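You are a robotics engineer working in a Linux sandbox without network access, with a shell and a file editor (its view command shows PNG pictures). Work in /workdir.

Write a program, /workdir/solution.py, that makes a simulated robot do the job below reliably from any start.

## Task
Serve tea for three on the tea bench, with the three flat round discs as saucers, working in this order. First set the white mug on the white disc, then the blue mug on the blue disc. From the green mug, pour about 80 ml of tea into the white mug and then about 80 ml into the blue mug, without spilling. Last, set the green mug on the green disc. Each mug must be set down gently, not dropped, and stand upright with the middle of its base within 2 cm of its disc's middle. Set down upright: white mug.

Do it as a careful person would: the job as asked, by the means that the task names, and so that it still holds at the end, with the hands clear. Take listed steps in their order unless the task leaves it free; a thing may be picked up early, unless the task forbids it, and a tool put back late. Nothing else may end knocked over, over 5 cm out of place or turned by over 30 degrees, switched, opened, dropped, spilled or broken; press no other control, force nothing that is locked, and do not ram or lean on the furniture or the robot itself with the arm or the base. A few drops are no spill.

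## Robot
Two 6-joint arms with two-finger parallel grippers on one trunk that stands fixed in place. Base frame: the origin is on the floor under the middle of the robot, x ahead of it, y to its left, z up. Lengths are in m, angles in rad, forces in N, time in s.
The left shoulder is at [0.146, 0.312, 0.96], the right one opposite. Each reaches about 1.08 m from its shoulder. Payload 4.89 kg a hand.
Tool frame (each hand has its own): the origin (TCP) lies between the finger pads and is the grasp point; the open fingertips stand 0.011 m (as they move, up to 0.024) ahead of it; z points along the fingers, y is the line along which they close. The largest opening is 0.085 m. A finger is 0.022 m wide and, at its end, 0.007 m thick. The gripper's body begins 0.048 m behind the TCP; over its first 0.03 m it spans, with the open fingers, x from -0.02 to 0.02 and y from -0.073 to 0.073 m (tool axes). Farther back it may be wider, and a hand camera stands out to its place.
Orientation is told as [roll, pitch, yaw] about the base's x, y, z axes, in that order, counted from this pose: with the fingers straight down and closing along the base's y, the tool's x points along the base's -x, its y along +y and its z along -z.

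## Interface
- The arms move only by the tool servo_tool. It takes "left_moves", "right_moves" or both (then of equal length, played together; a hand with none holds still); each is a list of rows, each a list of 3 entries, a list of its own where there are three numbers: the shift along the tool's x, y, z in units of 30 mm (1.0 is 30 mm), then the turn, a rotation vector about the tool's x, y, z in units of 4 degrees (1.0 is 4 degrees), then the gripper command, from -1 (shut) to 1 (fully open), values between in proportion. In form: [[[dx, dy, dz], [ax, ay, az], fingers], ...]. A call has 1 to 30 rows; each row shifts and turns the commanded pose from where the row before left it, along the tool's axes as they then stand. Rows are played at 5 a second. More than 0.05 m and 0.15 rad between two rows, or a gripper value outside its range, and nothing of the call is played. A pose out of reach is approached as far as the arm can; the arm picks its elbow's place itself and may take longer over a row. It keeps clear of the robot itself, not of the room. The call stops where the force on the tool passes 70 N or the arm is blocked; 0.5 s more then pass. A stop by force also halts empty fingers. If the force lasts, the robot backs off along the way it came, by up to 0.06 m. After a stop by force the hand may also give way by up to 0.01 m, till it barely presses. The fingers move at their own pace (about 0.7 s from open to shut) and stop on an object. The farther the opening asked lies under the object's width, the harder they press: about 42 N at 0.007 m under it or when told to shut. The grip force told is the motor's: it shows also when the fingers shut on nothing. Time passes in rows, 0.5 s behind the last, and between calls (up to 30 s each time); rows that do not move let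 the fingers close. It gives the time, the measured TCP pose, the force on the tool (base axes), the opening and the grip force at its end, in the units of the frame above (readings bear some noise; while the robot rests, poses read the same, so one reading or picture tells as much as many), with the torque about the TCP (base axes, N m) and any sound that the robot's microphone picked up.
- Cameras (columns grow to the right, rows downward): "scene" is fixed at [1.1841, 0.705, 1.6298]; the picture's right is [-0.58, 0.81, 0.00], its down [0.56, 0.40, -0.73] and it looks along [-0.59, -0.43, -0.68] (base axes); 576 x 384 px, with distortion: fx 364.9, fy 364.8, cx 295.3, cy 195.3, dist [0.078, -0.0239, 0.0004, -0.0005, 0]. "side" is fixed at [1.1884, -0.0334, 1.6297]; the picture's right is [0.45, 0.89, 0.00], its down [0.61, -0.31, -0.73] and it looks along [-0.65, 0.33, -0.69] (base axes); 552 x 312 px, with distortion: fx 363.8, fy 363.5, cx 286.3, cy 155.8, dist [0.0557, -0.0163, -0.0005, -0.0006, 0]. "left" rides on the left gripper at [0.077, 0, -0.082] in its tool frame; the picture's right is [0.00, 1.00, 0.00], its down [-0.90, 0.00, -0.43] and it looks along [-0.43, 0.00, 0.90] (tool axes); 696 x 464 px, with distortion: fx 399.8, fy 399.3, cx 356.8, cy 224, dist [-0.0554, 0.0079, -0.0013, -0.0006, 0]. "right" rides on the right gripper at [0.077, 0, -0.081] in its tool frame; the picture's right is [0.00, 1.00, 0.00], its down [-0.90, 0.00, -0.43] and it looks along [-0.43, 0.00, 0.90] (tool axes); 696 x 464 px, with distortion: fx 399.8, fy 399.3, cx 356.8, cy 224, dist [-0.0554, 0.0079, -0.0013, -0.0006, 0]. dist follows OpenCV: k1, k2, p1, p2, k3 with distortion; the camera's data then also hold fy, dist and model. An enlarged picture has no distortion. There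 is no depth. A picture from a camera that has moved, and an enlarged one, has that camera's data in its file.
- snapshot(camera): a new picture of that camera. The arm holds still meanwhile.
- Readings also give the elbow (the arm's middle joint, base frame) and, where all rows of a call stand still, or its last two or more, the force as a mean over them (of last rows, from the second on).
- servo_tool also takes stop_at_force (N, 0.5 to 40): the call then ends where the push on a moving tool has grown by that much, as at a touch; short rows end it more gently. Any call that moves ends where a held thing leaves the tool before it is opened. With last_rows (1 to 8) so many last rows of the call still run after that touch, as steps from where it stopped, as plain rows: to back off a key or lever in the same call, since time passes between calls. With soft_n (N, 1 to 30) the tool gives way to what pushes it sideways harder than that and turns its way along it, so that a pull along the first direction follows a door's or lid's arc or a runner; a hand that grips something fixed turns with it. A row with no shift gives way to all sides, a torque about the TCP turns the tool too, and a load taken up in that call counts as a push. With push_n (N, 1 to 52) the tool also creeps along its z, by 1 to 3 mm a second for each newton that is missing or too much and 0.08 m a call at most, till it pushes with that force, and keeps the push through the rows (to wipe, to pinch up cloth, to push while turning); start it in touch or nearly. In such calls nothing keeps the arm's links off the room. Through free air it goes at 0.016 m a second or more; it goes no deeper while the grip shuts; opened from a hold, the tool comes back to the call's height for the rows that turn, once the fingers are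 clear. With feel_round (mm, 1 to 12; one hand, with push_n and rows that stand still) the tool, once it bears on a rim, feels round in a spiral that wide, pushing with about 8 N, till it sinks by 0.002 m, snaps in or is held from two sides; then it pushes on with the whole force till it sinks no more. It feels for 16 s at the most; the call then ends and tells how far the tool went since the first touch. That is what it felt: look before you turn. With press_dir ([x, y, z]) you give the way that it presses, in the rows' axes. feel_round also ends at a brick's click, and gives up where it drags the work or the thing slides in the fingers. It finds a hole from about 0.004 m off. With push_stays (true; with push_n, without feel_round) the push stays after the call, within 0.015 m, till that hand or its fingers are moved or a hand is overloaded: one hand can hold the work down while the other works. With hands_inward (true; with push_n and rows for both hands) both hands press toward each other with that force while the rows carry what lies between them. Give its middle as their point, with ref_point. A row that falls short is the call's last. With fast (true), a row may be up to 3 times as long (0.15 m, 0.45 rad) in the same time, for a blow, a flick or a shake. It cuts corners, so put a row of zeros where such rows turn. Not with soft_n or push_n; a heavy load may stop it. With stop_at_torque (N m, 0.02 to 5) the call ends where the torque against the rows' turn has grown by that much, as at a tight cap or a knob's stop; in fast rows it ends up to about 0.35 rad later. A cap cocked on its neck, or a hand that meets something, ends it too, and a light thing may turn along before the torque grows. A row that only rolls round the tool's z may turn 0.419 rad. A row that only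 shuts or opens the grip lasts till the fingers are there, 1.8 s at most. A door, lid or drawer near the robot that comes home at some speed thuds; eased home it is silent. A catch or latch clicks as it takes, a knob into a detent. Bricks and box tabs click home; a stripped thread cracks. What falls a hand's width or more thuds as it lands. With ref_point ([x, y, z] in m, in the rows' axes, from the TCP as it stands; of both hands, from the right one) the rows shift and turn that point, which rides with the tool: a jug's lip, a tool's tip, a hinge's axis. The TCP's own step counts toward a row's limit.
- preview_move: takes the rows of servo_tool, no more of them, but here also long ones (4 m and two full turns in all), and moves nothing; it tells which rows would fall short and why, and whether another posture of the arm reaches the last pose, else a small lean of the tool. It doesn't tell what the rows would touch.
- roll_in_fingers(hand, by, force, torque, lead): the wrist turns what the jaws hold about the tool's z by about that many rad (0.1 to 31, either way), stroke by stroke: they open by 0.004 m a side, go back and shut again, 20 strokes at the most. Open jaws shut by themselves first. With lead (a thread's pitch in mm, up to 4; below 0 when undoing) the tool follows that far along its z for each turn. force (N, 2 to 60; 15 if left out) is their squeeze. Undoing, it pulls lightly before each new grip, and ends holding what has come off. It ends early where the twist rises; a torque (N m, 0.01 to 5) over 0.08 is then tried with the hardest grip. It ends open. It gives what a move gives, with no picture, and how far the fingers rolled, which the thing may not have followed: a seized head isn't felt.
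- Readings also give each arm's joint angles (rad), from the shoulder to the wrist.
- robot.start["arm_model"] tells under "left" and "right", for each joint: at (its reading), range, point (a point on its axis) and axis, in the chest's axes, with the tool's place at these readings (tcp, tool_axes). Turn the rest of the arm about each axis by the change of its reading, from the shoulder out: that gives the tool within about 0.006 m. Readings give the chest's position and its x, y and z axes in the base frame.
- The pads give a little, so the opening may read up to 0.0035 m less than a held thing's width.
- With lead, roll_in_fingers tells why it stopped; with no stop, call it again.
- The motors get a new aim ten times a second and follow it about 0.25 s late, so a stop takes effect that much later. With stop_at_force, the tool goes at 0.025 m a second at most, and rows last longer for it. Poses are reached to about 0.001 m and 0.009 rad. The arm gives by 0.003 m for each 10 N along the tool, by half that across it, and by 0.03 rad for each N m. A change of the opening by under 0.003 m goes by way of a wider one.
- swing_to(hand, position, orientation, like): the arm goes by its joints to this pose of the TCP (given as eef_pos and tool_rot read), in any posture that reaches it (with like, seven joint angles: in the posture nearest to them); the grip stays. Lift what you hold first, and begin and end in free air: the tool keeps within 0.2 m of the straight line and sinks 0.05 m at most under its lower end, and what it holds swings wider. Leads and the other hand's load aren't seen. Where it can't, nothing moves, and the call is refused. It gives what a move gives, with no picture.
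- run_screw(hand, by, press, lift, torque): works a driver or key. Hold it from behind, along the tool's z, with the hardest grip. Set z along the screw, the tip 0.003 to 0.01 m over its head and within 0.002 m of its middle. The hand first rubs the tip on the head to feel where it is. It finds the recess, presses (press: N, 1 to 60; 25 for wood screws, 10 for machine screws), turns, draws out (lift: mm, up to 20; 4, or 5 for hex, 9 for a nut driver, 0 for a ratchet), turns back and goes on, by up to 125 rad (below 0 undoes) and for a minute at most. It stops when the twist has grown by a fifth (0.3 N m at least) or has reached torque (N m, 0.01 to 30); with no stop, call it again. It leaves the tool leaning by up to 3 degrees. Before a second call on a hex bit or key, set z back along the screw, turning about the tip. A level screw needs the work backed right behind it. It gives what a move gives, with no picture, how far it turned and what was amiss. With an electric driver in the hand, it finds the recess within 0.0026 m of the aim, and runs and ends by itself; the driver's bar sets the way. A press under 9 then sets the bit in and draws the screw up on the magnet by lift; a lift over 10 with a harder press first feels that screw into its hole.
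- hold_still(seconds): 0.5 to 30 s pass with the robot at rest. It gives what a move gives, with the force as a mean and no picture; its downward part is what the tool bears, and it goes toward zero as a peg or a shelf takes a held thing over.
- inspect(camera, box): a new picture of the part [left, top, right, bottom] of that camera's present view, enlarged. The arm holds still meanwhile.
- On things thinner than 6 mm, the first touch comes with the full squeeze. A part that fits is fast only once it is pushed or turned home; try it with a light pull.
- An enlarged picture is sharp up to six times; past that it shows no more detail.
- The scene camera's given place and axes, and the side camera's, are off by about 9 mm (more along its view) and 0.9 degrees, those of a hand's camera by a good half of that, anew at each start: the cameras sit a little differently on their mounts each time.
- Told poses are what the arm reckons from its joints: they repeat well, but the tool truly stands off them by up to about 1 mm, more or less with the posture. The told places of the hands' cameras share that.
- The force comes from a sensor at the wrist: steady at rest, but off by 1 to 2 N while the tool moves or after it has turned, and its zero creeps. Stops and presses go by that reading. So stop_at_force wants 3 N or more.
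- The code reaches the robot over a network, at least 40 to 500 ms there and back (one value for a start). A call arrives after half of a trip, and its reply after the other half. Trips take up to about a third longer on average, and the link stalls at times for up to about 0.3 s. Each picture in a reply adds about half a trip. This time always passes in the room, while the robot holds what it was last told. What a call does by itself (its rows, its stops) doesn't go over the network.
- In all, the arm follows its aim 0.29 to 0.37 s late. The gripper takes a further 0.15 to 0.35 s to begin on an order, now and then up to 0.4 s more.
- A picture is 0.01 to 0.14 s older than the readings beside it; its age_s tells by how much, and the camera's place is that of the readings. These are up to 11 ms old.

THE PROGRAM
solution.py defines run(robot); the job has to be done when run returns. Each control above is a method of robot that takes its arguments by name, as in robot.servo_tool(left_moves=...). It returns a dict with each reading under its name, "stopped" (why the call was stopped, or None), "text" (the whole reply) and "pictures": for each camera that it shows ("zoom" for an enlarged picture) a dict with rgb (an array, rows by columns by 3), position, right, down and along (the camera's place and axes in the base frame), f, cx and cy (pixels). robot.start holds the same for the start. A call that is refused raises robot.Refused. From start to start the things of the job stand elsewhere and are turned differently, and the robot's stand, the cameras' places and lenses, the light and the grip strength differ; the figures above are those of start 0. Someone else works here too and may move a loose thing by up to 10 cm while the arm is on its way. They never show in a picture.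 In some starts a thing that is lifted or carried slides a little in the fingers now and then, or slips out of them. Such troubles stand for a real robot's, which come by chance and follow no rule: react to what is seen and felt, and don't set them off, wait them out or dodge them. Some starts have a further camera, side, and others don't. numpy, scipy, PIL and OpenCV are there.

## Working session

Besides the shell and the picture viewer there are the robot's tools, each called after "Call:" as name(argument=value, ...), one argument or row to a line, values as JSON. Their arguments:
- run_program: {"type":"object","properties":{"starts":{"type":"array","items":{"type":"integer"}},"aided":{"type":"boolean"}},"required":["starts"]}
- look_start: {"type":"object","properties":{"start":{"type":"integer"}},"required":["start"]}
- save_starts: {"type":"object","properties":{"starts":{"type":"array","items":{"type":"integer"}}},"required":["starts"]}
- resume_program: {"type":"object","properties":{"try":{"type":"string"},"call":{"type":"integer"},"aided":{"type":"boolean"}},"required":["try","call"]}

Start 0 reads:
clock: 0.0
left_eef_pos: [0.3709, 0.4946, 1.1885]
left_tool_rot: [0.0, 0.0, -0.002]
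left_ft_force: [0.0, 0.0, 0.0]
left_ft_torque: [0.0, 0.0, 0.0]
left_finger_gap: 0.0852
left_finger_force: 0.0
left_joint angles: [-0.668, -0.468, 0.0, 1.805, 1.337, 1.571, -0.67]
left_elbow: [-0.0861, 0.2958, 1.3388]
right_eef_pos: [0.3884, -0.0014, 1.2251]
right_tool_rot: [0.0, 0.002, 0.0]
right_ft_force: [0.0, 0.0, 0.0]
right_ft_torque: [0.0, 0.0, 0.0]
right_finger_gap: 0.0852
right_finger_force: 0.0
right_joint angles: [0.651, 0.077, 0.0, 1.279, 1.354, 1.571, 0.651]
right_elbow: [0.0809, -0.395, 1.3841]
chest position: [-0.0002, -0.0001, 0.9599]
chest axes: [[1.0, -0.0004, 0.0], [0.0004, 1.0, 0.0], [0.0, 0.0, 1.0]]
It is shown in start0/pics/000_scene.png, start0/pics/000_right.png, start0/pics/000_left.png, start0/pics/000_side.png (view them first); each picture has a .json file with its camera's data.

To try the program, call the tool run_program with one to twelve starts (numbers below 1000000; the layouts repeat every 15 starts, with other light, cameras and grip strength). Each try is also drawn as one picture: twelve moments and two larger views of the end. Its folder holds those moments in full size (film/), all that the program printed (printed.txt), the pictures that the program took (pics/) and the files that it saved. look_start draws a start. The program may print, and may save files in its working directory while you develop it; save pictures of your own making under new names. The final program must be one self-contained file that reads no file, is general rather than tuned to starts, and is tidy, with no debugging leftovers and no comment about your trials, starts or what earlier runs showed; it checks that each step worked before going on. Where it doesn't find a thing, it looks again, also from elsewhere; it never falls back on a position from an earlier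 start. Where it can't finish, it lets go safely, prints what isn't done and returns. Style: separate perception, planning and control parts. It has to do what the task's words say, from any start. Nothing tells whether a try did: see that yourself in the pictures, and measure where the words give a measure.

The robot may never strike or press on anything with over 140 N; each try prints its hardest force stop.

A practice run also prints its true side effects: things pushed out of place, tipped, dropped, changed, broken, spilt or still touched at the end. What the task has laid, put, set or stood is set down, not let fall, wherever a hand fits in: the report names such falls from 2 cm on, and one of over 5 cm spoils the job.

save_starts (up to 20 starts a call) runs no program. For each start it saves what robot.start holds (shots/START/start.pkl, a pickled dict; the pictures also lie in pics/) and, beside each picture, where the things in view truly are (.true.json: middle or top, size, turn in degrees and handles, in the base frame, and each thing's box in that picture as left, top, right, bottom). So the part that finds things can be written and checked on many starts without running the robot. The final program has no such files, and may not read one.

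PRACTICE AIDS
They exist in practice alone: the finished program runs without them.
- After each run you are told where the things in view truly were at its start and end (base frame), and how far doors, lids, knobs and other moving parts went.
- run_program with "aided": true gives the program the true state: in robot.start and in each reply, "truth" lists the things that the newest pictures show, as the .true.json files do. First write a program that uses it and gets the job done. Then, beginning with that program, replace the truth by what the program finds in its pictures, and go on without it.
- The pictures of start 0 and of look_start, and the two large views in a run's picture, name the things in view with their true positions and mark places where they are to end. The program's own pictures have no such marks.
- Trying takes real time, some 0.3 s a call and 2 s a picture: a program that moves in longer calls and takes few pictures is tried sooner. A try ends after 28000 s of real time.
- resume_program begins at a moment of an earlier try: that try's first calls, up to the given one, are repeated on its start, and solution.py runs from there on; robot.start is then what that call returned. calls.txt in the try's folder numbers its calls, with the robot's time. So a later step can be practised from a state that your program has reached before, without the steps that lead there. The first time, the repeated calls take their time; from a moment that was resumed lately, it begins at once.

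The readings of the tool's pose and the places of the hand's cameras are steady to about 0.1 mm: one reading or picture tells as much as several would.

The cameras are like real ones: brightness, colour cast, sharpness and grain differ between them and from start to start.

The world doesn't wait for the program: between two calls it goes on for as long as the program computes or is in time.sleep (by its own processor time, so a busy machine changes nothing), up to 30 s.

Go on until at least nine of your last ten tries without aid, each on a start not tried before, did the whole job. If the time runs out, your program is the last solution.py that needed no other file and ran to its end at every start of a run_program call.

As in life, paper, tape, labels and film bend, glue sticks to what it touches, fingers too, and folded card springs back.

```bash
cd /workdir; ls -laR . | head -50; cat start0/pics/*.json; nproc; python3 -c "import cv2, scipy, numpy; print(cv2.__version__, scipy.__version__, numpy.__version__)"
```

```text
.:
total 16
drwxr-xr-x  4 agent agent 4096 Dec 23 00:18 .
drwxr-xr-x 22 root  root  4096 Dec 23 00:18 ..
drwxr-xr-x  2 agent agent 4096 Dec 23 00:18 pics
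drwxr-xr-x  3 agent agent 4096 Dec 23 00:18 start0

./pics:
total 8
drwxr-xr-x 2 agent agent 4096 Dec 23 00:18 .
drwxr-xr-x 4 agent agent 4096 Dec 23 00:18 ..

./start0:
total 12
drwxr-xr-x 3 agent agent 4096 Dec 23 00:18 .
drwxr-xr-x 4 agent agent 4096 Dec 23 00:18 ..
drwxr-xr-x 2 agent agent 4096 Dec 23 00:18 pics

./start0/pics:
total 1396
drwxr-xr-x 2 agent agent   4096 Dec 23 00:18 .
drwxr-xr-x 3 agent agent   4096 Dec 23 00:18 ..
-rw-r--r-- 1 agent agent    276 Jan  1  1970 000_left.json
-rw-r--r-- 1 agent agent 472196 Jan  1  1970 000_left.png
-rw-r--r-- 1 agent agent    277 Jan  1  1970 000_right.json
-rw-r--r-- 1 agent agent 335901 Jan  1  1970 000_right.png
-rw-r--r-- 1 agent agent    270 Jan  1  1970 000_scene.json
-rw-r--r-- 1 agent agent 310274 Jan  1  1970 000_scene.png
-rw-r--r-- 1 agent agent    278 Jan  1  1970 000_side.json
-rw-r--r-- 1 agent agent 275556 Jan  1  1970 000_side.png
{"position": [0.2934, 0.4941, 1.2693], "right": [0.002, 1.0, -0.0002], "down": [0.9027, -0.0018, 0.4301], "along": [0.4301, -0.0011, -0.9027], "f": 399.8, "cx": 356.8, "cy": 224.0, "fy": 399.3, "dist": [-0.0554, 0.0079, -0.0013, -0.0006, 0], "model": "radial", "age_s": 0.111}{"position": [0.3129, -0.0012, 1.3067], "right": [0.0001, 1.0, -0.0013], "down": [0.9034, 0.0005, 0.4289], "along": [0.4289, -0.0012, -0.9034], "f": 399.8, "cx": 356.8, "cy": 224.0, "fy": 399.3, "dist": [-0.0554, 0.0079, -0.0013, -0.0006, 0], "model": "radial", "age_s": 0.109}{"position": [1.1841, 0.705, 1.6298], "right": [-0.5844, 0.8115, 0.0], "down": [0.5555, 0.4, -0.729], "along": [-0.5915, -0.426, -0.6845], "f": 364.9, "cx": 295.3, "cy": 195.3, "fy": 364.8, "dist": [0.078, -0.0239, 0.0004, -0.0005, 0], "model": "radial", "age_s": 0.123}{"position": [1.1884, -0.0334, 1.6297], "right": [0.4498, 0.8931,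 0.0], "down": [0.6124, -0.3084, -0.7279], "along": [-0.6501, 0.3274, -0.6857], "f": 363.8, "cx": 286.3, "cy": 155.8, "fy": 363.5, "dist": [0.0557, -0.0163, -0.0005, -0.0006, 0], "model": "radial", "age_s": 0.119}2
4.12.0 1.16.1 2.3.5
```

View /workdir/start0/pics/000_scene.png

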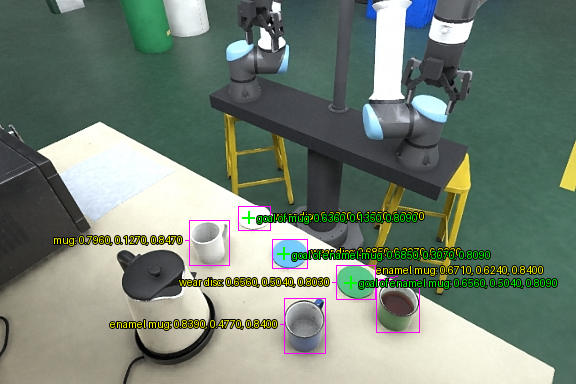

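View /workdir/start0/pics/000_right.png

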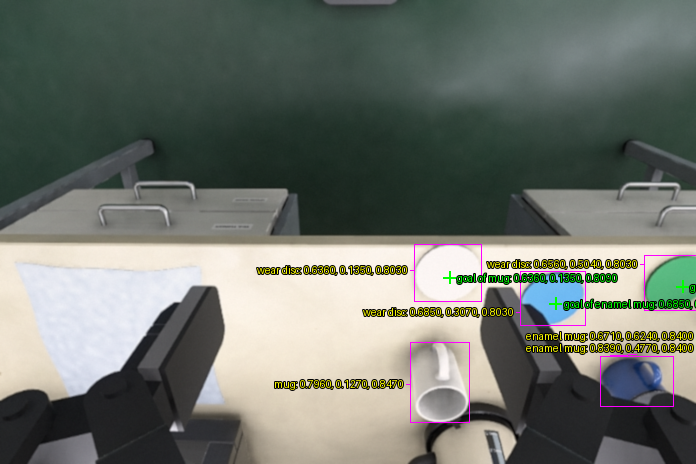

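View /workdir/start0/pics/000_left.png

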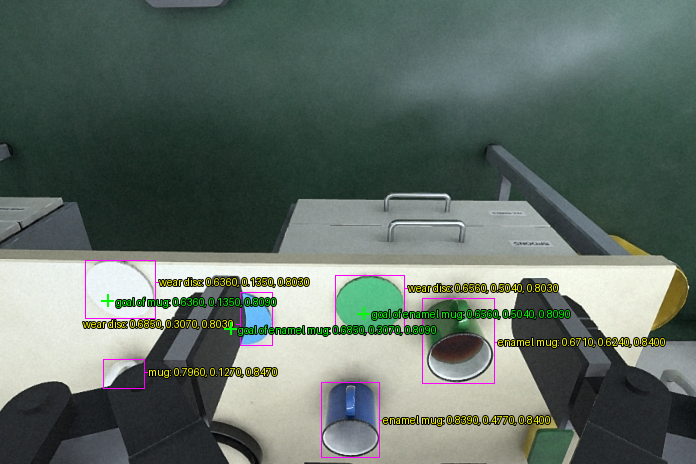

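View /workdir/start0/pics/000_side.png

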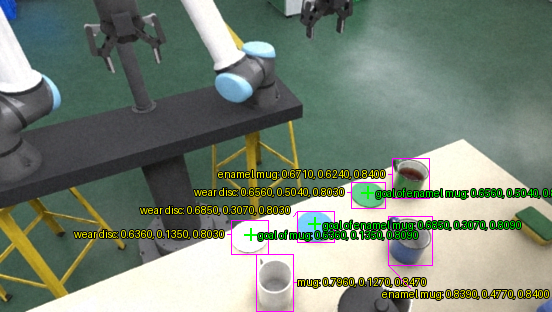

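Call:
save_starts(
  starts=[0,1,2,3,4,5,6,7,8,9,10,11,12,13,14,15,16,17,18,19],
)

```text
shots/0: start.pkl, pics/000_scene.true.json, pics/000_right.true.json, pics/000_left.true.json, pics/000_side.true.json
shots/1: start.pkl, pics/000_scene.true.json, pics/000_right.true.json, pics/000_left.true.json, pics/000_side.true.json
shots/2: start.pkl, pics/000_scene.true.json, pics/000_right.true.json, pics/000_left.true.json, pics/000_side.true.json
shots/3: start.pkl, pics/000_scene.true.json, pics/000_right.true.json, pics/000_left.true.json, pics/000_side.true.json
shots/4: start.pkl, pics/000_scene.true.json, pics/000_right.true.json, pics/000_left.true.json, pics/000_side.true.json
shots/5: start.pkl, pics/000_scene.true.json, pics/000_right.true.json, pics/000_left.true.json, pics/000_side.true.json
shots/6: start.pkl, pics/000_scene.true.json, pics/000_right.true.json, pics/000_left.true.json, pics/000_side.true.json
shots/7: start.pkl, pics/000_scene.true.json, pics/000_right.true.json, pics/000_left.true.json, pics/000_side.true.json
shots/8: start.pkl, pics/000_scene.true.json, pics/000_right.true.json, pics/000_left.true.json, pics/000_side.true.json
shots/9: start.pkl, pics/000_scene.true.json, pics/000_right.true.json, pics/000_left.true.json, pics/000_side.true.json
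shots/10: start.pkl, pics/000_scene.true.json, pics/000_right.true.json, pics/000_left.true.json, pics/000_side.true.json
shots/11: start.pkl, pics/000_scene.true.json, pics/000_right.true.json, pics/000_left.true.json, pics/000_side.true.json
shots/12: start.pkl, pics/000_scene.true.json, pics/000_right.true.json, pics/000_left.true.json, pics/000_side.true.json
shots/13: start.pkl, pics/000_scene.true.json, pics/000_right.true.json, pics/000_left.true.json, pics/000_side.true.json
shots/14: start.pkl, pics/000_scene.true.json, pics/000_right.true.json, pics/000_left.true.json, pics/000_side.true.json
shots/15: start.pkl, pics/000_scene.true.json, pics/000_right.true.json, pics/000_left.true.json, pics/000_side.true.json
shots/16: start.pkl, pics/000_scene.true.json, pics/000_right.true.json, pics/000_left.true.json, pics/000_side.true.json
shots/17: start.pkl, pics/000_scene.true.json, pics/000_right.true.json, pics/000_left.true.json, pics/000_side.true.json
shots/18: start.pkl, pics/000_scene.true.json, pics/000_right.true.json, pics/000_left.true.json, pics/000_side.true.json
shots/19: start.pkl, pics/000_scene.true.json, pics/000_right.true.json, pics/000_left.true.json, pics/000_side.true.json
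```

```bash
cd /workdir; ls shots/0/pics; cat shots/0/pics/000_scene.true.json; echo; python3 -c "
import pickle
d=pickle.load(open('shots/0/start.pkl','rb'))
for k,v in d.items():
    if k=='pictures':
        for c,p in v.items():
            print(c,{kk:(vv if kk!='rgb' else vv.shape) for kk,vv in p.items()})
    else: print(k,':',v)
"
```

```text
000_left.json
000_left.png
000_left.true.json
000_right.json
000_right.png
000_right.true.json
000_scene.json
000_scene.png
000_scene.true.json
000_side.json
000_side.png
000_side.true.json
{"time_s": 0.0, "things": [{"name": "mug", "centre": [0.796, 0.127, 0.847], "size": [0.116, 0.078, 0.095], "yaw": 180.0, "tilt": 0, "foot_top_z": [0.8, 0.895], "handles": [[0.743, 0.127, 0.855]], "box": [189, 220, 229, 265]}, {"name": "wear disc", "centre": [0.636, 0.135, 0.803], "size": [0.1, 0.098, 0.006], "yaw": 18.0, "tilt": 0, "foot_top_z": [0.8, 0.806], "box": [238, 206, 270, 230]}, {"name": "enamel mug", "centre": [0.839, 0.477, 0.84], "size": [0.118, 0.086, 0.08], "yaw": 180.0, "tilt": 0, "foot_top_z": [0.8, 0.88], "handles": [[0.782, 0.477, 0.851]], "box": [284, 298, 325, 353]}, {"name": "wear disc", "centre": [0.685, 0.307, 0.803], "size": [0.1, 0.098, 0.006], "yaw": 11.0, "tilt": 0, "foot_top_z": [0.8, 0.806], "box": [272, 239, 307, 268]}, {"name": "enamel mug", "centre": [0.671, 0.624, 0.84], "size": [0.118, 0.086, 0.08], "yaw": 180.0, "tilt": 0, "foot_top_z": [0.8, 0.88], "handles": [[0.614, 0.624, 0.851]], "box": [376, 280, 419, 332]}, {"name": "wear disc", "centre": [0.656, 0.504, 0.803], "size": [0.1, 0.098, 0.006], "yaw": 163.0, "tilt": 0, "foot_top_z": [0.8, 0.806], "box": [336, 265, 375, 299]}]}
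stopped : None
text : clock: 0.0
left_eef_pos: [0.3709, 0.4946, 1.1885]
left_tool_rot: [0.0, 0.0, -0.002]
left_ft_force: [0.0, 0.0, 0.0]
left_ft_torque: [0.0, 0.0, 0.0]
left_finger_gap: 0.0852
left_finger_force: 0.0
left_joint angles: [-0.668, -0.468, 0.0, 1.805, 1.337, 1.571, -0.67]
left_elbow: [-0.0861, 0.2958, 1.3388]
right_eef_pos: [0.3884, -0.0014, 1.2251]
right_tool_rot: [0.0, 0.002, 0.0]
right_ft_force: [0.0, 0.0, 0.0]
right_ft_torque: [0.0, 0.0, 0.0]
right_finger_gap: 0.0852
right_finger_force: 0.0
right_joint angles: [0.651, 0.077, 0.0, 1.279, 1.354, 1.571, 0.651]
right_elbow: [0.0809, -0.395, 1.3841]
chest position: [-0.0002, -0.0001, 0.9599]
chest axes: [[1.0, -0.0004, 0.0], [0.0004, 1.0, 0.0], [0.0, 0.0, 1.0]]
clock : 0.0
left_eef_pos : [0.3709, 0.4946, 1.1885]
left_tool_rot : [0.0, 0.0, -0.002]
left_ft_force : [0.0, 0.0, 0.0]
left_ft_torque : [0.0, 0.0, 0.0]
left_finger_gap : 0.0852
left_finger_force : 0.0
left_joint angles : [-0.668, -0.468, 0.0, 1.805, 1.337, 1.571, -0.67]
left_elbow : [-0.0861, 0.2958, 1.3388]
right_eef_pos : [0.3884, -0.0014, 1.2251]
right_tool_rot : [0.0, 0.002, 0.0]
right_ft_force : [0.0, 0.0, 0.0]
right_ft_torque : [0.0, 0.0, 0.0]
right_finger_gap : 0.0852
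right_finger_force : 0.0
right_joint angles : [0.651, 0.077, 0.0, 1.279, 1.354, 1.571, 0.651]
right_elbow : [0.0809, -0.395, 1.3841]
chest position : [-0.0002, -0.0001, 0.9599]
chest axes : [[1.0, -0.0004, 0.0], [0.0004, 1.0, 0.0], [0.0, 0.0, 1.0]]
scene {'position': array([1.1841, 0.705 , 1.6298]), 'right': array([-0.5844,  0.8115,  0.    ]), 'down': array([ 0.5555,  0.4   , -0.729 ]), 'along': array([-0.5915, -0.426 , -0.6845]), 'f': 364.9, 'cx': 295.3, 'cy': 195.3, 'fy': 364.8, 'dist': array([ 0.078 , -0.0239,  0.0004, -0.0005,  0.    ]), 'model': 'radial', 'age_s': 0.123, 'rgb': (384, 576, 3)}
right {'position': array([ 3.1290e-01, -1.2000e-03,  1.3067e+00]), 'right': array([ 1.0e-04,  1.0e+00, -1.3e-03]), 'down': array([9.034e-01, 5.000e-04, 4.289e-01]), 'along': array([ 0.4289, -0.0012, -0.9034]), 'f': 399.8, 'cx': 356.8, 'cy': 224.0, 'fy': 399.3, 'dist': array([-0.0554,  0.0079, -0.0013, -0.0006,  0.    ]), 'model': 'radial', 'age_s': 0.109, 'rgb': (464, 696, 3)}
left {'position': array([0.2934, 0.4941, 1.2693]), 'right': array([ 2.e-03,  1.e+00, -2.e-04]), 'down': array([ 0.9027, -0.0018,  0.4301]), 'along': array([ 0.4301, -0.0011, -0.9027]), 'f': 399.8, 'cx': 356.8, 'cy': 224.0, 'fy': 399.3, 'dist': array([-0.0554,  0.0079, -0.0013, -0.0006,  0.    ]), 'model': 'radial', 'age_s': 0.111, 'rgb': (464, 696, 3)}
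side {'position': array([ 1.1884, -0.0334,  1.6297]), 'right': array([0.4498, 0.8931, 0.    ]), 'down': array([ 0.6124, -0.3084, -0.7279]), 'along': array([-0.6501,  0.3274, -0.6857]), 'f': 363.8, 'cx': 286.3, 'cy': 155.8, 'fy': 363.5, 'dist': array([ 0.0557, -0.0163, -0.0005, -0.0006,  0.    ]), 'model': 'radial', 'age_s': 0.119, 'rgb': (312, 552, 3)}
arm_model : {'left': {'at': [-0.66829, -0.46722, 0.0, 1.8038, 1.3371, 1.57097, -0.67038], 'range': [[-2.96706, 2.96706], [-1.65806, 1.95477], [0.0, 0.0], [0.03491, 2.86234], [-1.15192, 4.76475], [-2.96706, 2.96706], [-3.05433, 3.05433]], 'point': [[0.06, 0.42, 0.0], [0.1455, 0.3117, 0.0], [0.1455, 0.3117, 0.0], [-0.0859, 0.2959, 0.3795], [0.2134, 0.5322, 0.4704], [0.2921, 0.4325, 0.4704], [0.3706, 0.4945, 0.3704]], 'axis': [[0.0, 0.0, -1.0], [-0.6196, 0.7849, 0.0], [0.0, 0.0, 0.0], [-0.6196, 0.7849, 0.0], [0.6196, -0.7849, 0.0], [0.7849, 0.6196, 0.0003], [-0.0001, -0.0004, 1.0]], 'slides': [False, False, False, False, False, False, False], 'tcp': [0.3706, 0.4946, 0.2284], 'tool_axes': [[-1.0, 0.0022, -0.0001], [0.0022, 1.0, 0.0004], [0.0001, 0.0004, -1.0]]}, 'right': {'at': [0.65118, 0.07627, 0.0, 1.27985, 1.35472, 1.5708, 0.65136], 'range': [[-2.96706, 2.96706], [-1.65806, 1.95477], [0.0, 0.0], [0.03491, 2.86234], [-1.15192, 4.76475], [-2.96706, 2.96706], [-3.05433, 3.05433]], 'point': [[0.06, -0.42, 0.0], [-0.0236, -0.3102, 0.0], [-0.0236, -0.3102, 0.0], [0.0815, -0.3948, 0.4238], [0.3861, -0.1627, 0.5073], [0.3091, -0.0617, 0.5073], [0.3886, -0.0011, 0.4072]], 'axis': [[0.0, 0.0, 1.0], [-0.6062, 0.7953, 0.0], [0.0, 0.0, 0.0], [-0.6062, 0.7953, 0.0], [0.6062, -0.7953, 0.0], [-0.7953, -0.6062, 0.0012], [-0.001, -0.0008, -1.0]], 'slides': [False, False, False, False, False, False, False], 'tcp': [0.3884, -0.0012, 0.2651],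 'tool_axes': [[-1.0, 0.0, 0.001], [0.0, 1.0, -0.0008], [-0.001, -0.0008, -1.0]]}}
```

```bash
cd /workdir; python3 -c "
import pickle, json, glob
for s in range(20):
    d=pickle.load(open(f'shots/{s}/start.pkl','rb'))
    print('---',s,d['left_eef_pos'],d['right_eef_pos'],d.get('chest position'), list(d['pictures']))
    seen={}
    for f in sorted(glob.glob(f'shots/{s}/pics/*.true.json')):
        t=json.load(open(f))
        L = t if isinstance(t,list) else t.get('things')
        for o in L:
            o=dict(o); o.pop('box',None)
            seen[json.dumps(o)]=1
    for k in seen: print('  ',k)
" | cut -c1-330 | head -120
```

```text
--- 0 [0.3709, 0.4946, 1.1885] [0.3884, -0.0014, 1.2251] [-0.0002, -0.0001, 0.9599] ['scene', 'right', 'left', 'side']
   {"name": "mug", "centre": [0.796, 0.127, 0.847], "size": [0.116, 0.078, 0.095], "yaw": 180.0, "tilt": 0, "foot_top_z": [0.8, 0.895], "handles": [[0.743, 0.127, 0.855]]}
   {"name": "wear disc", "centre": [0.636, 0.135, 0.803], "size": [0.1, 0.098, 0.006], "yaw": 18.0, "tilt": 0, "foot_top_z": [0.8, 0.806]}
   {"name": "enamel mug", "centre": [0.839, 0.477, 0.84], "size": [0.118, 0.086, 0.08], "yaw": 180.0, "tilt": 0, "foot_top_z": [0.8, 0.88], "handles": [[0.782, 0.477, 0.851]]}
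   {"name": "wear disc", "centre": [0.685, 0.307, 0.803], "size": [0.1, 0.098, 0.006], "yaw": 11.0, "tilt": 0, "foot_top_z": [0.8, 0.806]}
   {"name": "enamel mug", "centre": [0.671, 0.624, 0.84], "size": [0.118, 0.086, 0.08], "yaw": 180.0, "tilt": 0, "foot_top_z": [0.8, 0.88], "handles": [[0.614, 0.624, 0.851]]}
   {"name": "wear disc", "centre": [0.656, 0.504, 0.803], "size": [0.1, 0.098, 0.006], "yaw": 163.0, "tilt": 0, "foot_top_z": [0.8, 0.806]}
--- 1 [0.4586, 0.4177, 1.2268] [0.4731, -0.0375, 1.1436] [-0.0001, -0.0001, 0.9602] ['scene', 'right', 'left', 'side']
   {"name": "mug", "centre": [0.824, 0.181, 0.847], "size": [0.116, 0.078, 0.095], "yaw": 180.0, "tilt": 0, "foot_top_z": [0.8, 0.895], "handles": [[0.771, 0.181, 0.855]]}
   {"name": "wear disc", "centre": [0.711, -0.021, 0.803], "size": [0.1, 0.098, 0.006], "yaw": 64.0, "tilt": 0, "foot_top_z": [0.8, 0.806]}
   {"name": "enamel mug", "centre": [0.913, 0.356, 0.84], "size": [0.118, 0.086, 0.08], "yaw": 180.0, "tilt": 0, "foot_top_z": [0.8, 0.88], "handles": [[0.856, 0.356, 0.851]]}
   {"name": "wear disc", "centre": [0.657, 0.265, 0.803], "size": [0.1, 0.098, 0.006], "yaw": -173.0, "tilt": 0, "foot_top_z": [0.8, 0.806]}
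   {"name": "enamel mug", "centre": [0.843, 0.492, 0.84], "size": [0.118, 0.086, 0.08], "yaw": 180.0, "tilt": 0, "foot_top_z": [0.8, 0.88], "handles": [[0.786, 0.492, 0.851]]}
   {"name": "wear disc", "centre": [0.725, 0.621, 0.803], "size": [0.1, 0.098, 0.006], "yaw": -53.0, "tilt": 0, "foot_top_z": [0.8, 0.806]}
--- 2 [0.5527, 0.4283, 1.1525] [0.4284, -0.5178, 1.1496] [-0.0001, 0.0001, 0.96] ['scene', 'right', 'left', 'side']
   {"name": "mug", "centre": [0.896, -0.041, 0.847], "size": [0.116, 0.078, 0.095], "yaw": 180.0, "tilt": 0, "foot_top_z": [0.8, 0.895], "handles": [[0.842, -0.041, 0.855]]}
   {"name": "wear disc", "centre": [0.671, -0.097, 0.803], "size": [0.1, 0.098, 0.006], "yaw": -143.0, "tilt": 0, "foot_top_z": [0.8, 0.806]}
   {"name": "enamel mug", "centre": [0.864, 0.371, 0.84], "size": [0.118, 0.086, 0.08], "yaw": 180.0, "tilt": 0, "foot_top_z": [0.8, 0.88], "handles": [[0.807, 0.371, 0.851]]}
   {"name": "wear disc", "centre": [0.64, 0.188, 0.803], "size": [0.1, 0.098, 0.006], "yaw": 175.0, "tilt": 0, "foot_top_z": [0.8, 0.806]}
   {"name": "enamel mug", "centre": [0.809, 0.491, 0.84], "size": [0.118, 0.086, 0.08], "yaw": 180.0, "tilt": 0, "foot_top_z": [0.8, 0.88], "handles": [[0.752, 0.491, 0.851]]}
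   {"name": "wear disc", "centre": [0.641, 0.584, 0.803], "size": [0.1, 0.098, 0.006], "yaw": -36.0, "tilt": 0, "foot_top_z": [0.8, 0.806]}
--- 3 [0.5995, 0.3738, 1.1741] [0.4195, -0.5396, 1.1635] [-0.0, 0.0, 0.96] ['scene', 'right', 'left', 'side']
   {"name": "mug", "centre": [1.034, -0.087, 0.847], "size": [0.116, 0.078, 0.095], "yaw": 180.0, "tilt": 0, "foot_top_z": [0.8, 0.895], "handles": [[0.98, -0.087, 0.855]]}
   {"name": "wear disc", "centre": [0.667, 0.019, 0.803], "size": [0.1, 0.098, 0.006], "yaw": 28.0, "tilt": 0, "foot_top_z": [0.8, 0.806]}
   {"name": "enamel mug", "centre": [0.827, 0.153, 0.84], "size": [0.118, 0.086, 0.08], "yaw": 180.0, "tilt": 0, "foot_top_z": [0.8, 0.88], "handles": [[0.77, 0.153, 0.851]]}
   {"name": "wear disc", "centre": [0.652, 0.235, 0.803], "size": [0.1, 0.098, 0.006], "yaw": -66.0, "tilt": 0, "foot_top_z": [0.8, 0.806]}
   {"name": "enamel mug", "centre": [0.647, 0.593, 0.84], "size": [0.118, 0.086, 0.08], "yaw": 180.0, "tilt": 0, "foot_top_z": [0.8, 0.88], "handles": [[0.59, 0.593, 0.851]]}
   {"name": "wear disc", "centre": [0.65, 0.473, 0.803], "size": [0.1, 0.098, 0.006], "yaw": -24.0, "tilt": 0, "foot_top_z": [0.8, 0.806]}
--- 4 [0.5238, 0.4581, 1.1736] [0.472, -0.0463, 1.1781] [0.0001, 0.0, 0.9601] ['scene', 'right', 'left', 'side']
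   {"name": "mug", "centre": [0.797, -0.105, 0.847], "size": [0.116, 0.078, 0.095], "yaw": 180.0, "tilt": 0, "foot_top_z": [0.8, 0.895], "handles": [[0.743, -0.105, 0.855]]}
   {"name": "wear disc", "centre": [0.689, 0.057, 0.803], "size": [0.1, 0.098, 0.006], "yaw": 9.0, "tilt": 0, "foot_top_z": [0.8, 0.806]}
   {"name": "enamel mug", "centre": [1.013, 0.522, 0.84], "size": [0.118, 0.086, 0.08], "yaw": 180.0, "tilt": 0, "foot_top_z": [0.8, 0.88], "handles": [[0.956, 0.522, 0.851]]}
   {"name": "wear disc", "centre": [0.791, 0.224, 0.803], "size": [0.1, 0.098, 0.006], "yaw": 173.0, "tilt": 0, "foot_top_z": [0.8, 0.806]}
   {"name": "enamel mug", "centre": [0.896, 0.689, 0.84], "size": [0.118, 0.086, 0.08], "yaw": 180.0, "tilt": 0, "foot_top_z": [0.8, 0.88], "handles": [[0.839, 0.689, 0.851]]}
   {"name": "wear disc", "centre": [0.689, 0.601, 0.803], "size": [0.1, 0.098, 0.006], "yaw": 140.0, "tilt": 0, "foot_top_z": [0.8, 0.806]}
--- 5 [0.5335, 0.4101, 1.2282] [0.3829, -0.0637, 1.2113] [-0.0, -0.0001, 0.96] ['scene', 'right', 'left', 'side']
   {"name": "mug", "centre": [0.837, 0.158, 0.847], "size": [0.116, 0.078, 0.095], "yaw": 180.0, "tilt": 0, "foot_top_z": [0.8, 0.895], "handles": [[0.784, 0.158, 0.855]]}
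   {"name": "wear disc", "centre": [0.651, -0.055, 0.803], "size": [0.1, 0.098, 0.006], "yaw": 105.0, "tilt": 0, "foot_top_z": [0.8, 0.806]}
   {"name": "enamel mug", "centre": [0.96, 0.325, 0.84], "size": [0.118, 0.086, 0.08], "yaw": 180.0, "tilt": 0, "foot_top_z": [0.8, 0.88], "handles": [[0.903, 0.325, 0.851]]}
   {"name": "wear disc", "centre": [0.732, 0.325, 0.803], "size": [0.1, 0.098, 0.006], "yaw": -35.0, "tilt": 0, "foot_top_z": [0.8, 0.806]}
   {"name": "enamel mug", "centre": [0.935, 0.488, 0.84], "size": [0.118, 0.086, 0.08], "yaw": 180.0, "tilt": 0, "foot_top_z": [0.8, 0.88], "handles": [[0.878, 0.488, 0.851]]}
   {"name": "wear disc", "centre": [0.731, 0.472, 0.803], "size": [0.1, 0.098, 0.006], "yaw": 73.0, "tilt": 0, "foot_top_z": [0.8, 0.806]}
--- 6 [0.4921, 0.2688, 1.1943] [0.5352, -0.1678, 1.1757] [0.0001, 0.0, 0.9602] ['scene', 'right', 'left', 'side']
   {"name": "mug", "centre": [0.994, -0.135, 0.847], "size": [0.116, 0.078, 0.095], "yaw": 180.0, "tilt": 0, "foot_top_z": [0.8, 0.895], "handles": [[0.94, -0.135, 0.855]]}
   {"name": "wear disc", "centre": [0.689, -0.032, 0.803], "size": [0.1, 0.098, 0.006], "yaw": 6.0, "tilt": 0, "foot_top_z": [0.8, 0.806]}
   {"name": "enamel mug", "centre": [0.721, 0.152, 0.84], "size": [0.118, 0.086, 0.08], "yaw": 180.0, "tilt": 0, "foot_top_z": [0.8, 0.88], "handles": [[0.664, 0.152, 0.851]]}
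   {"name": "wear disc", "centre": [0.703, 0.261, 0.803], "size": [0.1, 0.098, 0.006], "yaw": -112.0, "tilt": 0, "foot_top_z": [0.8, 0.806]}
   {"name": "enamel mug", "centre": [0.809, 0.512, 0.84], "size": [0.118, 0.086, 0.08], "yaw": 180.0, "tilt": 0, "foot_top_z": [0.8, 0.88], "handles": [[0.752, 0.512, 0.851]]}
   {"name": "wear disc", "centre": [0.674, 0.452, 0.803], "size": [0.1, 0.098, 0.006], "yaw": -97.0, "tilt": 0, "foot_top_z": [0.8, 0.806]}
--- 7 [0.3548, 0.4883, 1.189] [0.4742, -0.0082, 1.1526] [-0.0001, -0.0002, 0.9602] ['scene', 'right', 'left', 'side']
   {"name": "mug", "centre": [0.708, 0.178, 0.847], "size": [0.116, 0.078, 0.095], "yaw": 180.0, "tilt": 0, "foot_top_z": [0.8, 0.895], "handles": [[0.655, 0.178, 0.855]]}
   {"name": "wear disc", "centre": [0.689, 0.026, 0.803], "size": [0.1, 0.098, 0.006], "yaw": 120.0, "tilt": 0, "foot_top_z": [0.8, 0.806]}
   {"name": "enamel mug", "centre": [0.897, 0.475, 0.84], "size": [0.118, 0.086, 0.08], "yaw": 180.0, "tilt": 0, "foot_top_z": [0.8, 0.88], "handles": [[0.84, 0.475, 0.851]]}
   {"name": "wear disc", "centre": [0.689, 0.375, 0.803], "size": [0.1, 0.098, 0.006], "yaw": -102.0, "tilt": 0, "foot_top_z": [0.8, 0.806]}
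   {"name": "enamel mug", "centre": [0.832, 0.721, 0.84], "size": [0.118, 0.086, 0.08], "yaw": 180.0, "tilt": 0, "foot_top_z": [0.8, 0.88], "handles": [[0.775, 0.721, 0.851]]}
   {"name": "wear disc", "centre": [0.703, 0.57, 0.803], "size": [0.1, 0.098, 0.006], "yaw": 168.0, "tilt": 0, "foot_top_z": [0.8, 0.806]}
--- 8 [0.4912, 0.5698, 1.222] [0.4736, 0.0207, 1.148] [0.0001, 0.0001, 0.96] ['scene', 'right', 'left', 'side']
   {"name": "mug", "centre": [0.817, 0.161, 0.847], "size": [0.116, 0.078, 0.095], "yaw": 180.0, "tilt": 0, "foot_top_z": [0.8, 0.895], "handles": [[0.763, 0.161, 0.855]]}
   {"name": "wear disc", "centre": [0.686, 0.055, 0.803], "size": [0.1, 0.098, 0.006], "yaw": -17.0, "tilt": 0, "foot_top_z": [0.8, 0.806]}
   {"name": "enamel mug", "centre": [0.914, 0.431, 0.84], "size": [0.118, 0.086, 0.08], "yaw": -180.0, "tilt": 0, "foot_top_z": [0.8, 0.88], "handles": [[0.857, 0.431, 0.851]]}
   {"name": "wear disc", "centre": [0.646, 0.222, 0.803], "size": [0.1, 0.098, 0.006], "yaw": -64.0, "tilt": 0, "foot_top_z": [0.8, 0.806]}
   {"name": "enamel mug", "centre": [0.776, 0.647, 0.84], "size": [0.118, 0.086, 0.08], "yaw": 180.0, "tilt": 0, "foot_top_z": [0.8, 0.88], "handles": [[0.719, 0.647, 0.851]]}
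   {"name": "wear disc", "centre": [0.756, 0.504, 0.803], "size": [0.1, 0.098, 0.006], "yaw": 9.0, "tilt": 0, "foot_top_z": [0.8, 0.806]}
--- 9 [0.5008, 0.431, 1.1501] [0.4174, -0.5142, 1.1973] [0.0001, 0.0, 0.9601] ['scene', 'right', 'left', 'side']
   {"name": "mug", "centre": [0.964, -0.057, 0.847], "size": [0.116, 0.078, 0.095], "yaw": 180.0, "tilt": 0, "foot_top_z": [0.8, 0.895], "handles": [[0.91, -0.057, 0.855]]}
   {"name": "wear disc", "centre": [0.721, 0.127, 0.803], "size": [0.1, 0.098, 0.006], "yaw": -81.0, "tilt": 0, "foot_top_z": [0.8, 0.806]}
   {"name": "enamel mug", "centre": [0.824, 0.281, 0.84], "size": [0.118, 0.086, 0.08], "yaw": 180.0, "tilt": 0, "foot_top_z": [0.8, 0.88], "handles": [[0.767, 0.281, 0.851]]}
   {"name": "wear disc", "centre": [0.778, 0.411, 0.803], "size": [0.1, 0.098, 0.006], "yaw": -139.0, "tilt": 0, "foot_top_z": [0.8, 0.806]}
   {"name": "enamel mug", "centre": [0.639, 0.595, 0.84], "size": [0.118, 0.086, 0.08], "yaw": 180.0, "tilt": 0, "foot_top_z": [0.8, 0.88], "handles": [[0.582, 0.595, 0.851]]}
   {"name": "wear disc", "centre": [0.793, 0.573, 0.803], "size": [0.1, 0.098, 0.006], "yaw": -145.0, "tilt": 0, "foot_top_z": [0.8, 0.806]}
--- 10 [0.5856, 0.4031, 1.1819] [0.4123, -0.5442, 1.159] [0.0001, 0.0001, 0.9599] ['scene', 'right', 'left', 'side']
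   {"name": "mug", "centre": [0.913, -0.055, 0.847], "size": [0.116, 0.078, 0.095], "yaw": 180.0, "tilt": 0, "foot_top_z": [0.8, 0.895], "handles": [[0.859, -0.055, 0.855]]}
   {"name": "wear disc", "centre": [0.643, -0.078, 0.803], "size": [0.1, 0.098, 0.006], "yaw": -38.0, "tilt": 0, "foot_top_z": [0.8, 0.806]}
   {"name": "enamel mug", "centre": [0.822, 0.286, 0.84], "size": [0.118, 0.086, 0.08], "yaw": 180.0, "tilt": 0, "foot_top_z": [0.8, 0.88], "handles": [[0.765, 0.286, 0.851]]}
   {"name": "wear disc", "centre": [0.683, 0.147, 0.803], "size": [0.1, 0.098, 0.006], "yaw": 102.0, "tilt": 0, "foot_top_z": [0.8, 0.806]}
   {"name": "enamel mug", "centre": [0.854, 0.425, 0.84], "size": [0.118, 0.086, 0.08], "yaw": 180.0, "tilt": 0, "foot_top_z": [0.8, 0.88], "handles": [[0.797, 0.425, 0.851]]}
   {"name": "wear disc", "centre": [0.703, 0.478, 0.803], "size": [0.1, 0.098, 0.006], "yaw": -137.0, "tilt": 0, "foot_top_z": [0.8, 0.806]}
--- 11 [0.4386, 0.3493, 1.2192] [0.4358, -0.4995, 1.1365] [0.0003, 0.0001, 0.9602] ['scene', 'right', 'left', 'side']
   {"name": "mug", "centre": [0.829, -0.074, 0.847], "size": [0.116, 0.078, 0.095], "yaw": 180.0, "tilt": 0, "foot_top_z": [0.8, 0.895], "handles": [[0.775, -0.074, 0.855]]}
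   {"name": "wear disc", "centre": [0.692, 0.156, 0.803], "size": [0.1, 0.098, 0.006], "yaw": 8.0, "tilt": 0, "foot_top_z": [0.8, 0.806]}
   {"name": "enamel mug", "centre": [0.824, 0.278, 0.84], "size": [0.118, 0.086, 0.08], "yaw": 180.0, "tilt": 0, "foot_top_z": [0.8, 0.88], "handles": [[0.767, 0.278, 0.851]]}
   {"name": "wear disc", "centre": [0.652, 0.301, 0.803], "size": [0.1, 0.098, 0.006], "yaw": -76.0, "tilt": 0, "foot_top_z": [0.8, 0.806]}
   {"name": "enamel mug", "centre": [0.773, 0.662, 0.84], "size": [0.118, 0.086, 0.08], "yaw": 180.0, "tilt": 0, "foot_top_z": [0.8, 0.88], "handles": [[0.716, 0.662, 0.851]]}
   {"name": "wear disc", "centre": [0.67, 0.531, 0.803], "size": [0.1, 0.098, 0.006], "yaw": -104.0, "tilt": 0, "foot_top_z": [0.8, 0.806]}
--- 12 [0.5213, 0.3143, 1.14] [0.522, -0.6212, 1.2181] [-0.0, 0.0, 0.9601] ['scene', 'right', 'left', 'side']
   {"name": "mug", "centre": [0.872, -0.099, 0.847], "size": [0.116, 0.078, 0.095], "yaw": 180.0, "tilt": 0, "foot_top_z": [0.8, 0.895], "handles": [[0.818, -0.099, 0.855]]}
   {"name": "wear disc", "centre": [0.657, -0.186, 0.803], "size": [0.1, 0.098, 0.006], "yaw": 146.0, "tilt": 0, "foot_top_z": [0.8, 0.806]}
   {"name": "enamel mug", "centre": [0.848, 0.23, 0.84], "size": [0.118, 0.086, 0.08], "yaw": -180.0, "tilt": 0, "foot_top_z": [0.8, 0.88], "handles": [[0.791, 0.23, 0.851]]}
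   {"name": "wear disc", "centre": [0.706, 0.3, 0.803], "size": [0.1, 0.098, 0.006], "yaw": 51.0, "tilt": 0, "foot_top_z": [0.8, 0.806]}
   {"name": "enamel mug", "centre": [0.887, 0.44, 0.84], "size": [0.118, 0.086, 0.08], "yaw": 180.0, "tilt": 0, "foot_top_z": [0.8, 0.88], "handles": [[0.83, 0.44, 0.851]]}
   {"name": "wear disc", "centre": [0.735, 0.643, 0.803], "size": [0.1, 0.098, 0.006], "yaw": -59.0, "tilt": 0, "foot_top_z": [0.8, 0.806]}
--- 13 [0.5062, 0.4497, 1.1568] [0.4261, -0.5113, 1.1772] [-0.0001, -0.0001, 0.9599] ['scene', 'right', 'left', 'side']
   {"name": "mug", "centre": [0.941, -0.01, 0.847], "size": [0.116, 0.078, 0.095], "yaw": 180.0, "tilt": 0, "foot_top_z": [0.8, 0.895], "handles": [[0.887, -0.01, 0.855]]}
   {"name": "wear disc", "centre": [0.77, -0.044, 0.803], "size": [0.1, 0.098, 0.006], "yaw": -63.0, "tilt": 0, "foot_top_z": [0.8, 0.806]}
   {"name": "enamel mug", "centre": [0.831, 0.274, 0.84], "size": [0.118, 0.086, 0.08], "yaw": 180.0, "tilt": 0, "foot_top_z": [0.8, 0.88], "handles": [[0.774, 0.274, 0.851]]}
   {"name": "wear disc", "centre": [0.646, 0.246, 0.803], "size": [0.1, 0.098, 0.006], "yaw": 33.0, "tilt": 0, "foot_top_z": [0.8, 0.806]}
   {"name": "enamel mug", "centre": [0.813, 0.652, 0.84], "size": [0.118, 0.086, 0.08], "yaw": 180.0, "tilt": 0, "foot_top_z": [0.8, 0.88], "handles": [[0.756, 0.652, 0.851]]}
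   {"name": "wear disc", "centre": [0.677, 0.68, 0.803], "size": [0.1, 0.098, 0.006], "yaw": -136.0, "tilt": 0, "foot_top_z": [0.8, 0.806]}
--- 14 [0.5301, 0.3794, 1.217] [0.3873, -0.0163, 1.2231] [-0.0001, -0.0, 0.9601] ['scene', 'right', 'left', 'side']
   {"name": "mug", "centre": [0.9, -0.004, 0.847], "size": [0.116, 0.078, 0.095], "yaw": 180.0, "tilt": 0, "foot_top_z": [0.8, 0.895], "handles": [[0.846, -0.004, 0.855]]}
   {"name": "wear disc", "centre": [0.707, -0.141, 0.803], "size": [0.1, 0.098, 0.006], "yaw": 49.0, "tilt": 0, "foot_top_z": [0.8, 0.806]}
   {"name": "enamel mug", "centre": [0.787, 0.235, 0.84], "size": [0.118, 0.086, 0.08], "yaw": 180.0, "tilt": 0, "foot_top_z": [0.8, 0.88], "handles": [[0.73, 0.235, 0.851]]}
   {"name": "wear disc", "centre": [0.731, 0.354, 0.803], "size": [0.1, 0.098, 0.006], "yaw": 1.0, "tilt": 0, "foot_top_z": [0.8, 0.806]}
   {"name": "enamel mug", "centre": [0.882, 0.475, 0.84], "size": [0.118, 0.086, 0.08], "yaw": 180.0, "tilt": 0, "foot_top_z": [0.8, 0.88], "handles": [[0.825, 0.475, 0.851]]}
   {"name": "wear disc", "centre": [0.663, 0.623, 0.803], "size": [0.1, 0.098, 0.006], "yaw": 155.0, "tilt": 0, "foot_top_z": [0.8, 0.806]}
--- 15 [0.4045, 0.4581, 1.1703] [0.4745, -0.0101, 1.1584] [-0.0002, 0.0001, 0.9599] ['scene', 'right', 'left', 'side']
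   {"name": "mug", "centre": [0.796, 0.127, 0.847], "size": [0.116, 0.078, 0.095], "yaw": 180.0, "tilt": 0, "foot_top_z": [0.8, 0.895], "handles": [[0.743, 0.127, 0.855]]}
   {"name": "wear disc", "centre": [0.636, 0.135, 0.803], "size": [0.1, 0.098, 0.006], "yaw": 18.0, "tilt": 0, "foot_top_z": [0.8, 0.806]}
   {"name": "enamel mug", "centre": [0.839, 0.477, 0.84], "size": [0.118, 0.086, 0.08], "yaw": 180.0, "tilt": 0, "foot_top_z": [0.8, 0.88], "handles": [[0.782, 0.477, 0.851]]}
   {"name": "wear disc", "centre": [0.685, 0.307, 0.803], "size": [0.1, 0.098, 0.006], "yaw": 11.0, "tilt": 0, "foot_top_z": [0.8, 0.806]}
   {"name": "enamel mug", "centre": [0.671, 0.624, 0.84], "size": [0.118, 0.086, 0.08], "yaw": 180.0, "tilt": 0, "foot_top_z": [0.8, 0.88], "handles": [[0.614, 0.624, 0.851]]}
   {"name": "wear disc", "centre": [0.656, 0.504, 0.803], "size": [0.1, 0.098, 0.006], "yaw": 163.0, "tilt": 0, "foot_top_z": [0.8, 0.806]}
--- 16 [0.5457, 0.4865, 1.1565] [0.4736, 0.0226, 1.1768] [-0.0002, 0.0001, 0.96] ['scene', 'right', 'left', 'side']
   {"name": "mug", "centre": [0.824, 0.181, 0.847], "size": [0.116, 0.078, 0.095], "yaw": 180.0, "tilt": 0, "foot_top_z": [0.8, 0.895], "handles": [[0.771, 0.181, 0.855]]}
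   {"name": "wear disc", "centre": [0.711, -0.021, 0.803], "size": [0.1, 0.098, 0.006], "yaw": 64.0, "tilt": 0, "foot_top_z": [0.8, 0.806]}
   {"name": "enamel mug", "centre": [0.913, 0.356, 0.84], "size": [0.118, 0.086, 0.08], "yaw": 180.0, "tilt": 0, "foot_top_z": [0.8, 0.88], "handles": [[0.856, 0.356, 0.851]]}
   {"name": "wear disc", "centre": [0.657, 0.265, 0.803], "size": [0.1, 0.098, 0.006], "yaw": -173.0, "tilt": 0, "foot_top_z": [0.8, 0.806]}
   {"name": "enamel mug", "centre": [0.843, 0.492, 0.84], "size": [0.118, 0.086, 0.08], "yaw": 180.0, "tilt": 0, "foot_top_z": [0.8, 0.88], "handles": [[0.786, 0.492, 0.851]]}
   {"name": "wear disc", "centre": [0.725, 0.621, 0.803], "size": [0.1, 0.098, 0.006], "yaw": -53.0, "tilt": 0, "foot_top_z": [0.8, 0.806]}
--- 17 [0.5153, 0.4486, 1.1661] [0.4206, -0.522, 1.1413] [-0.0, 0.0002, 0.96] ['scene', 'right', 'left', 'side']
```

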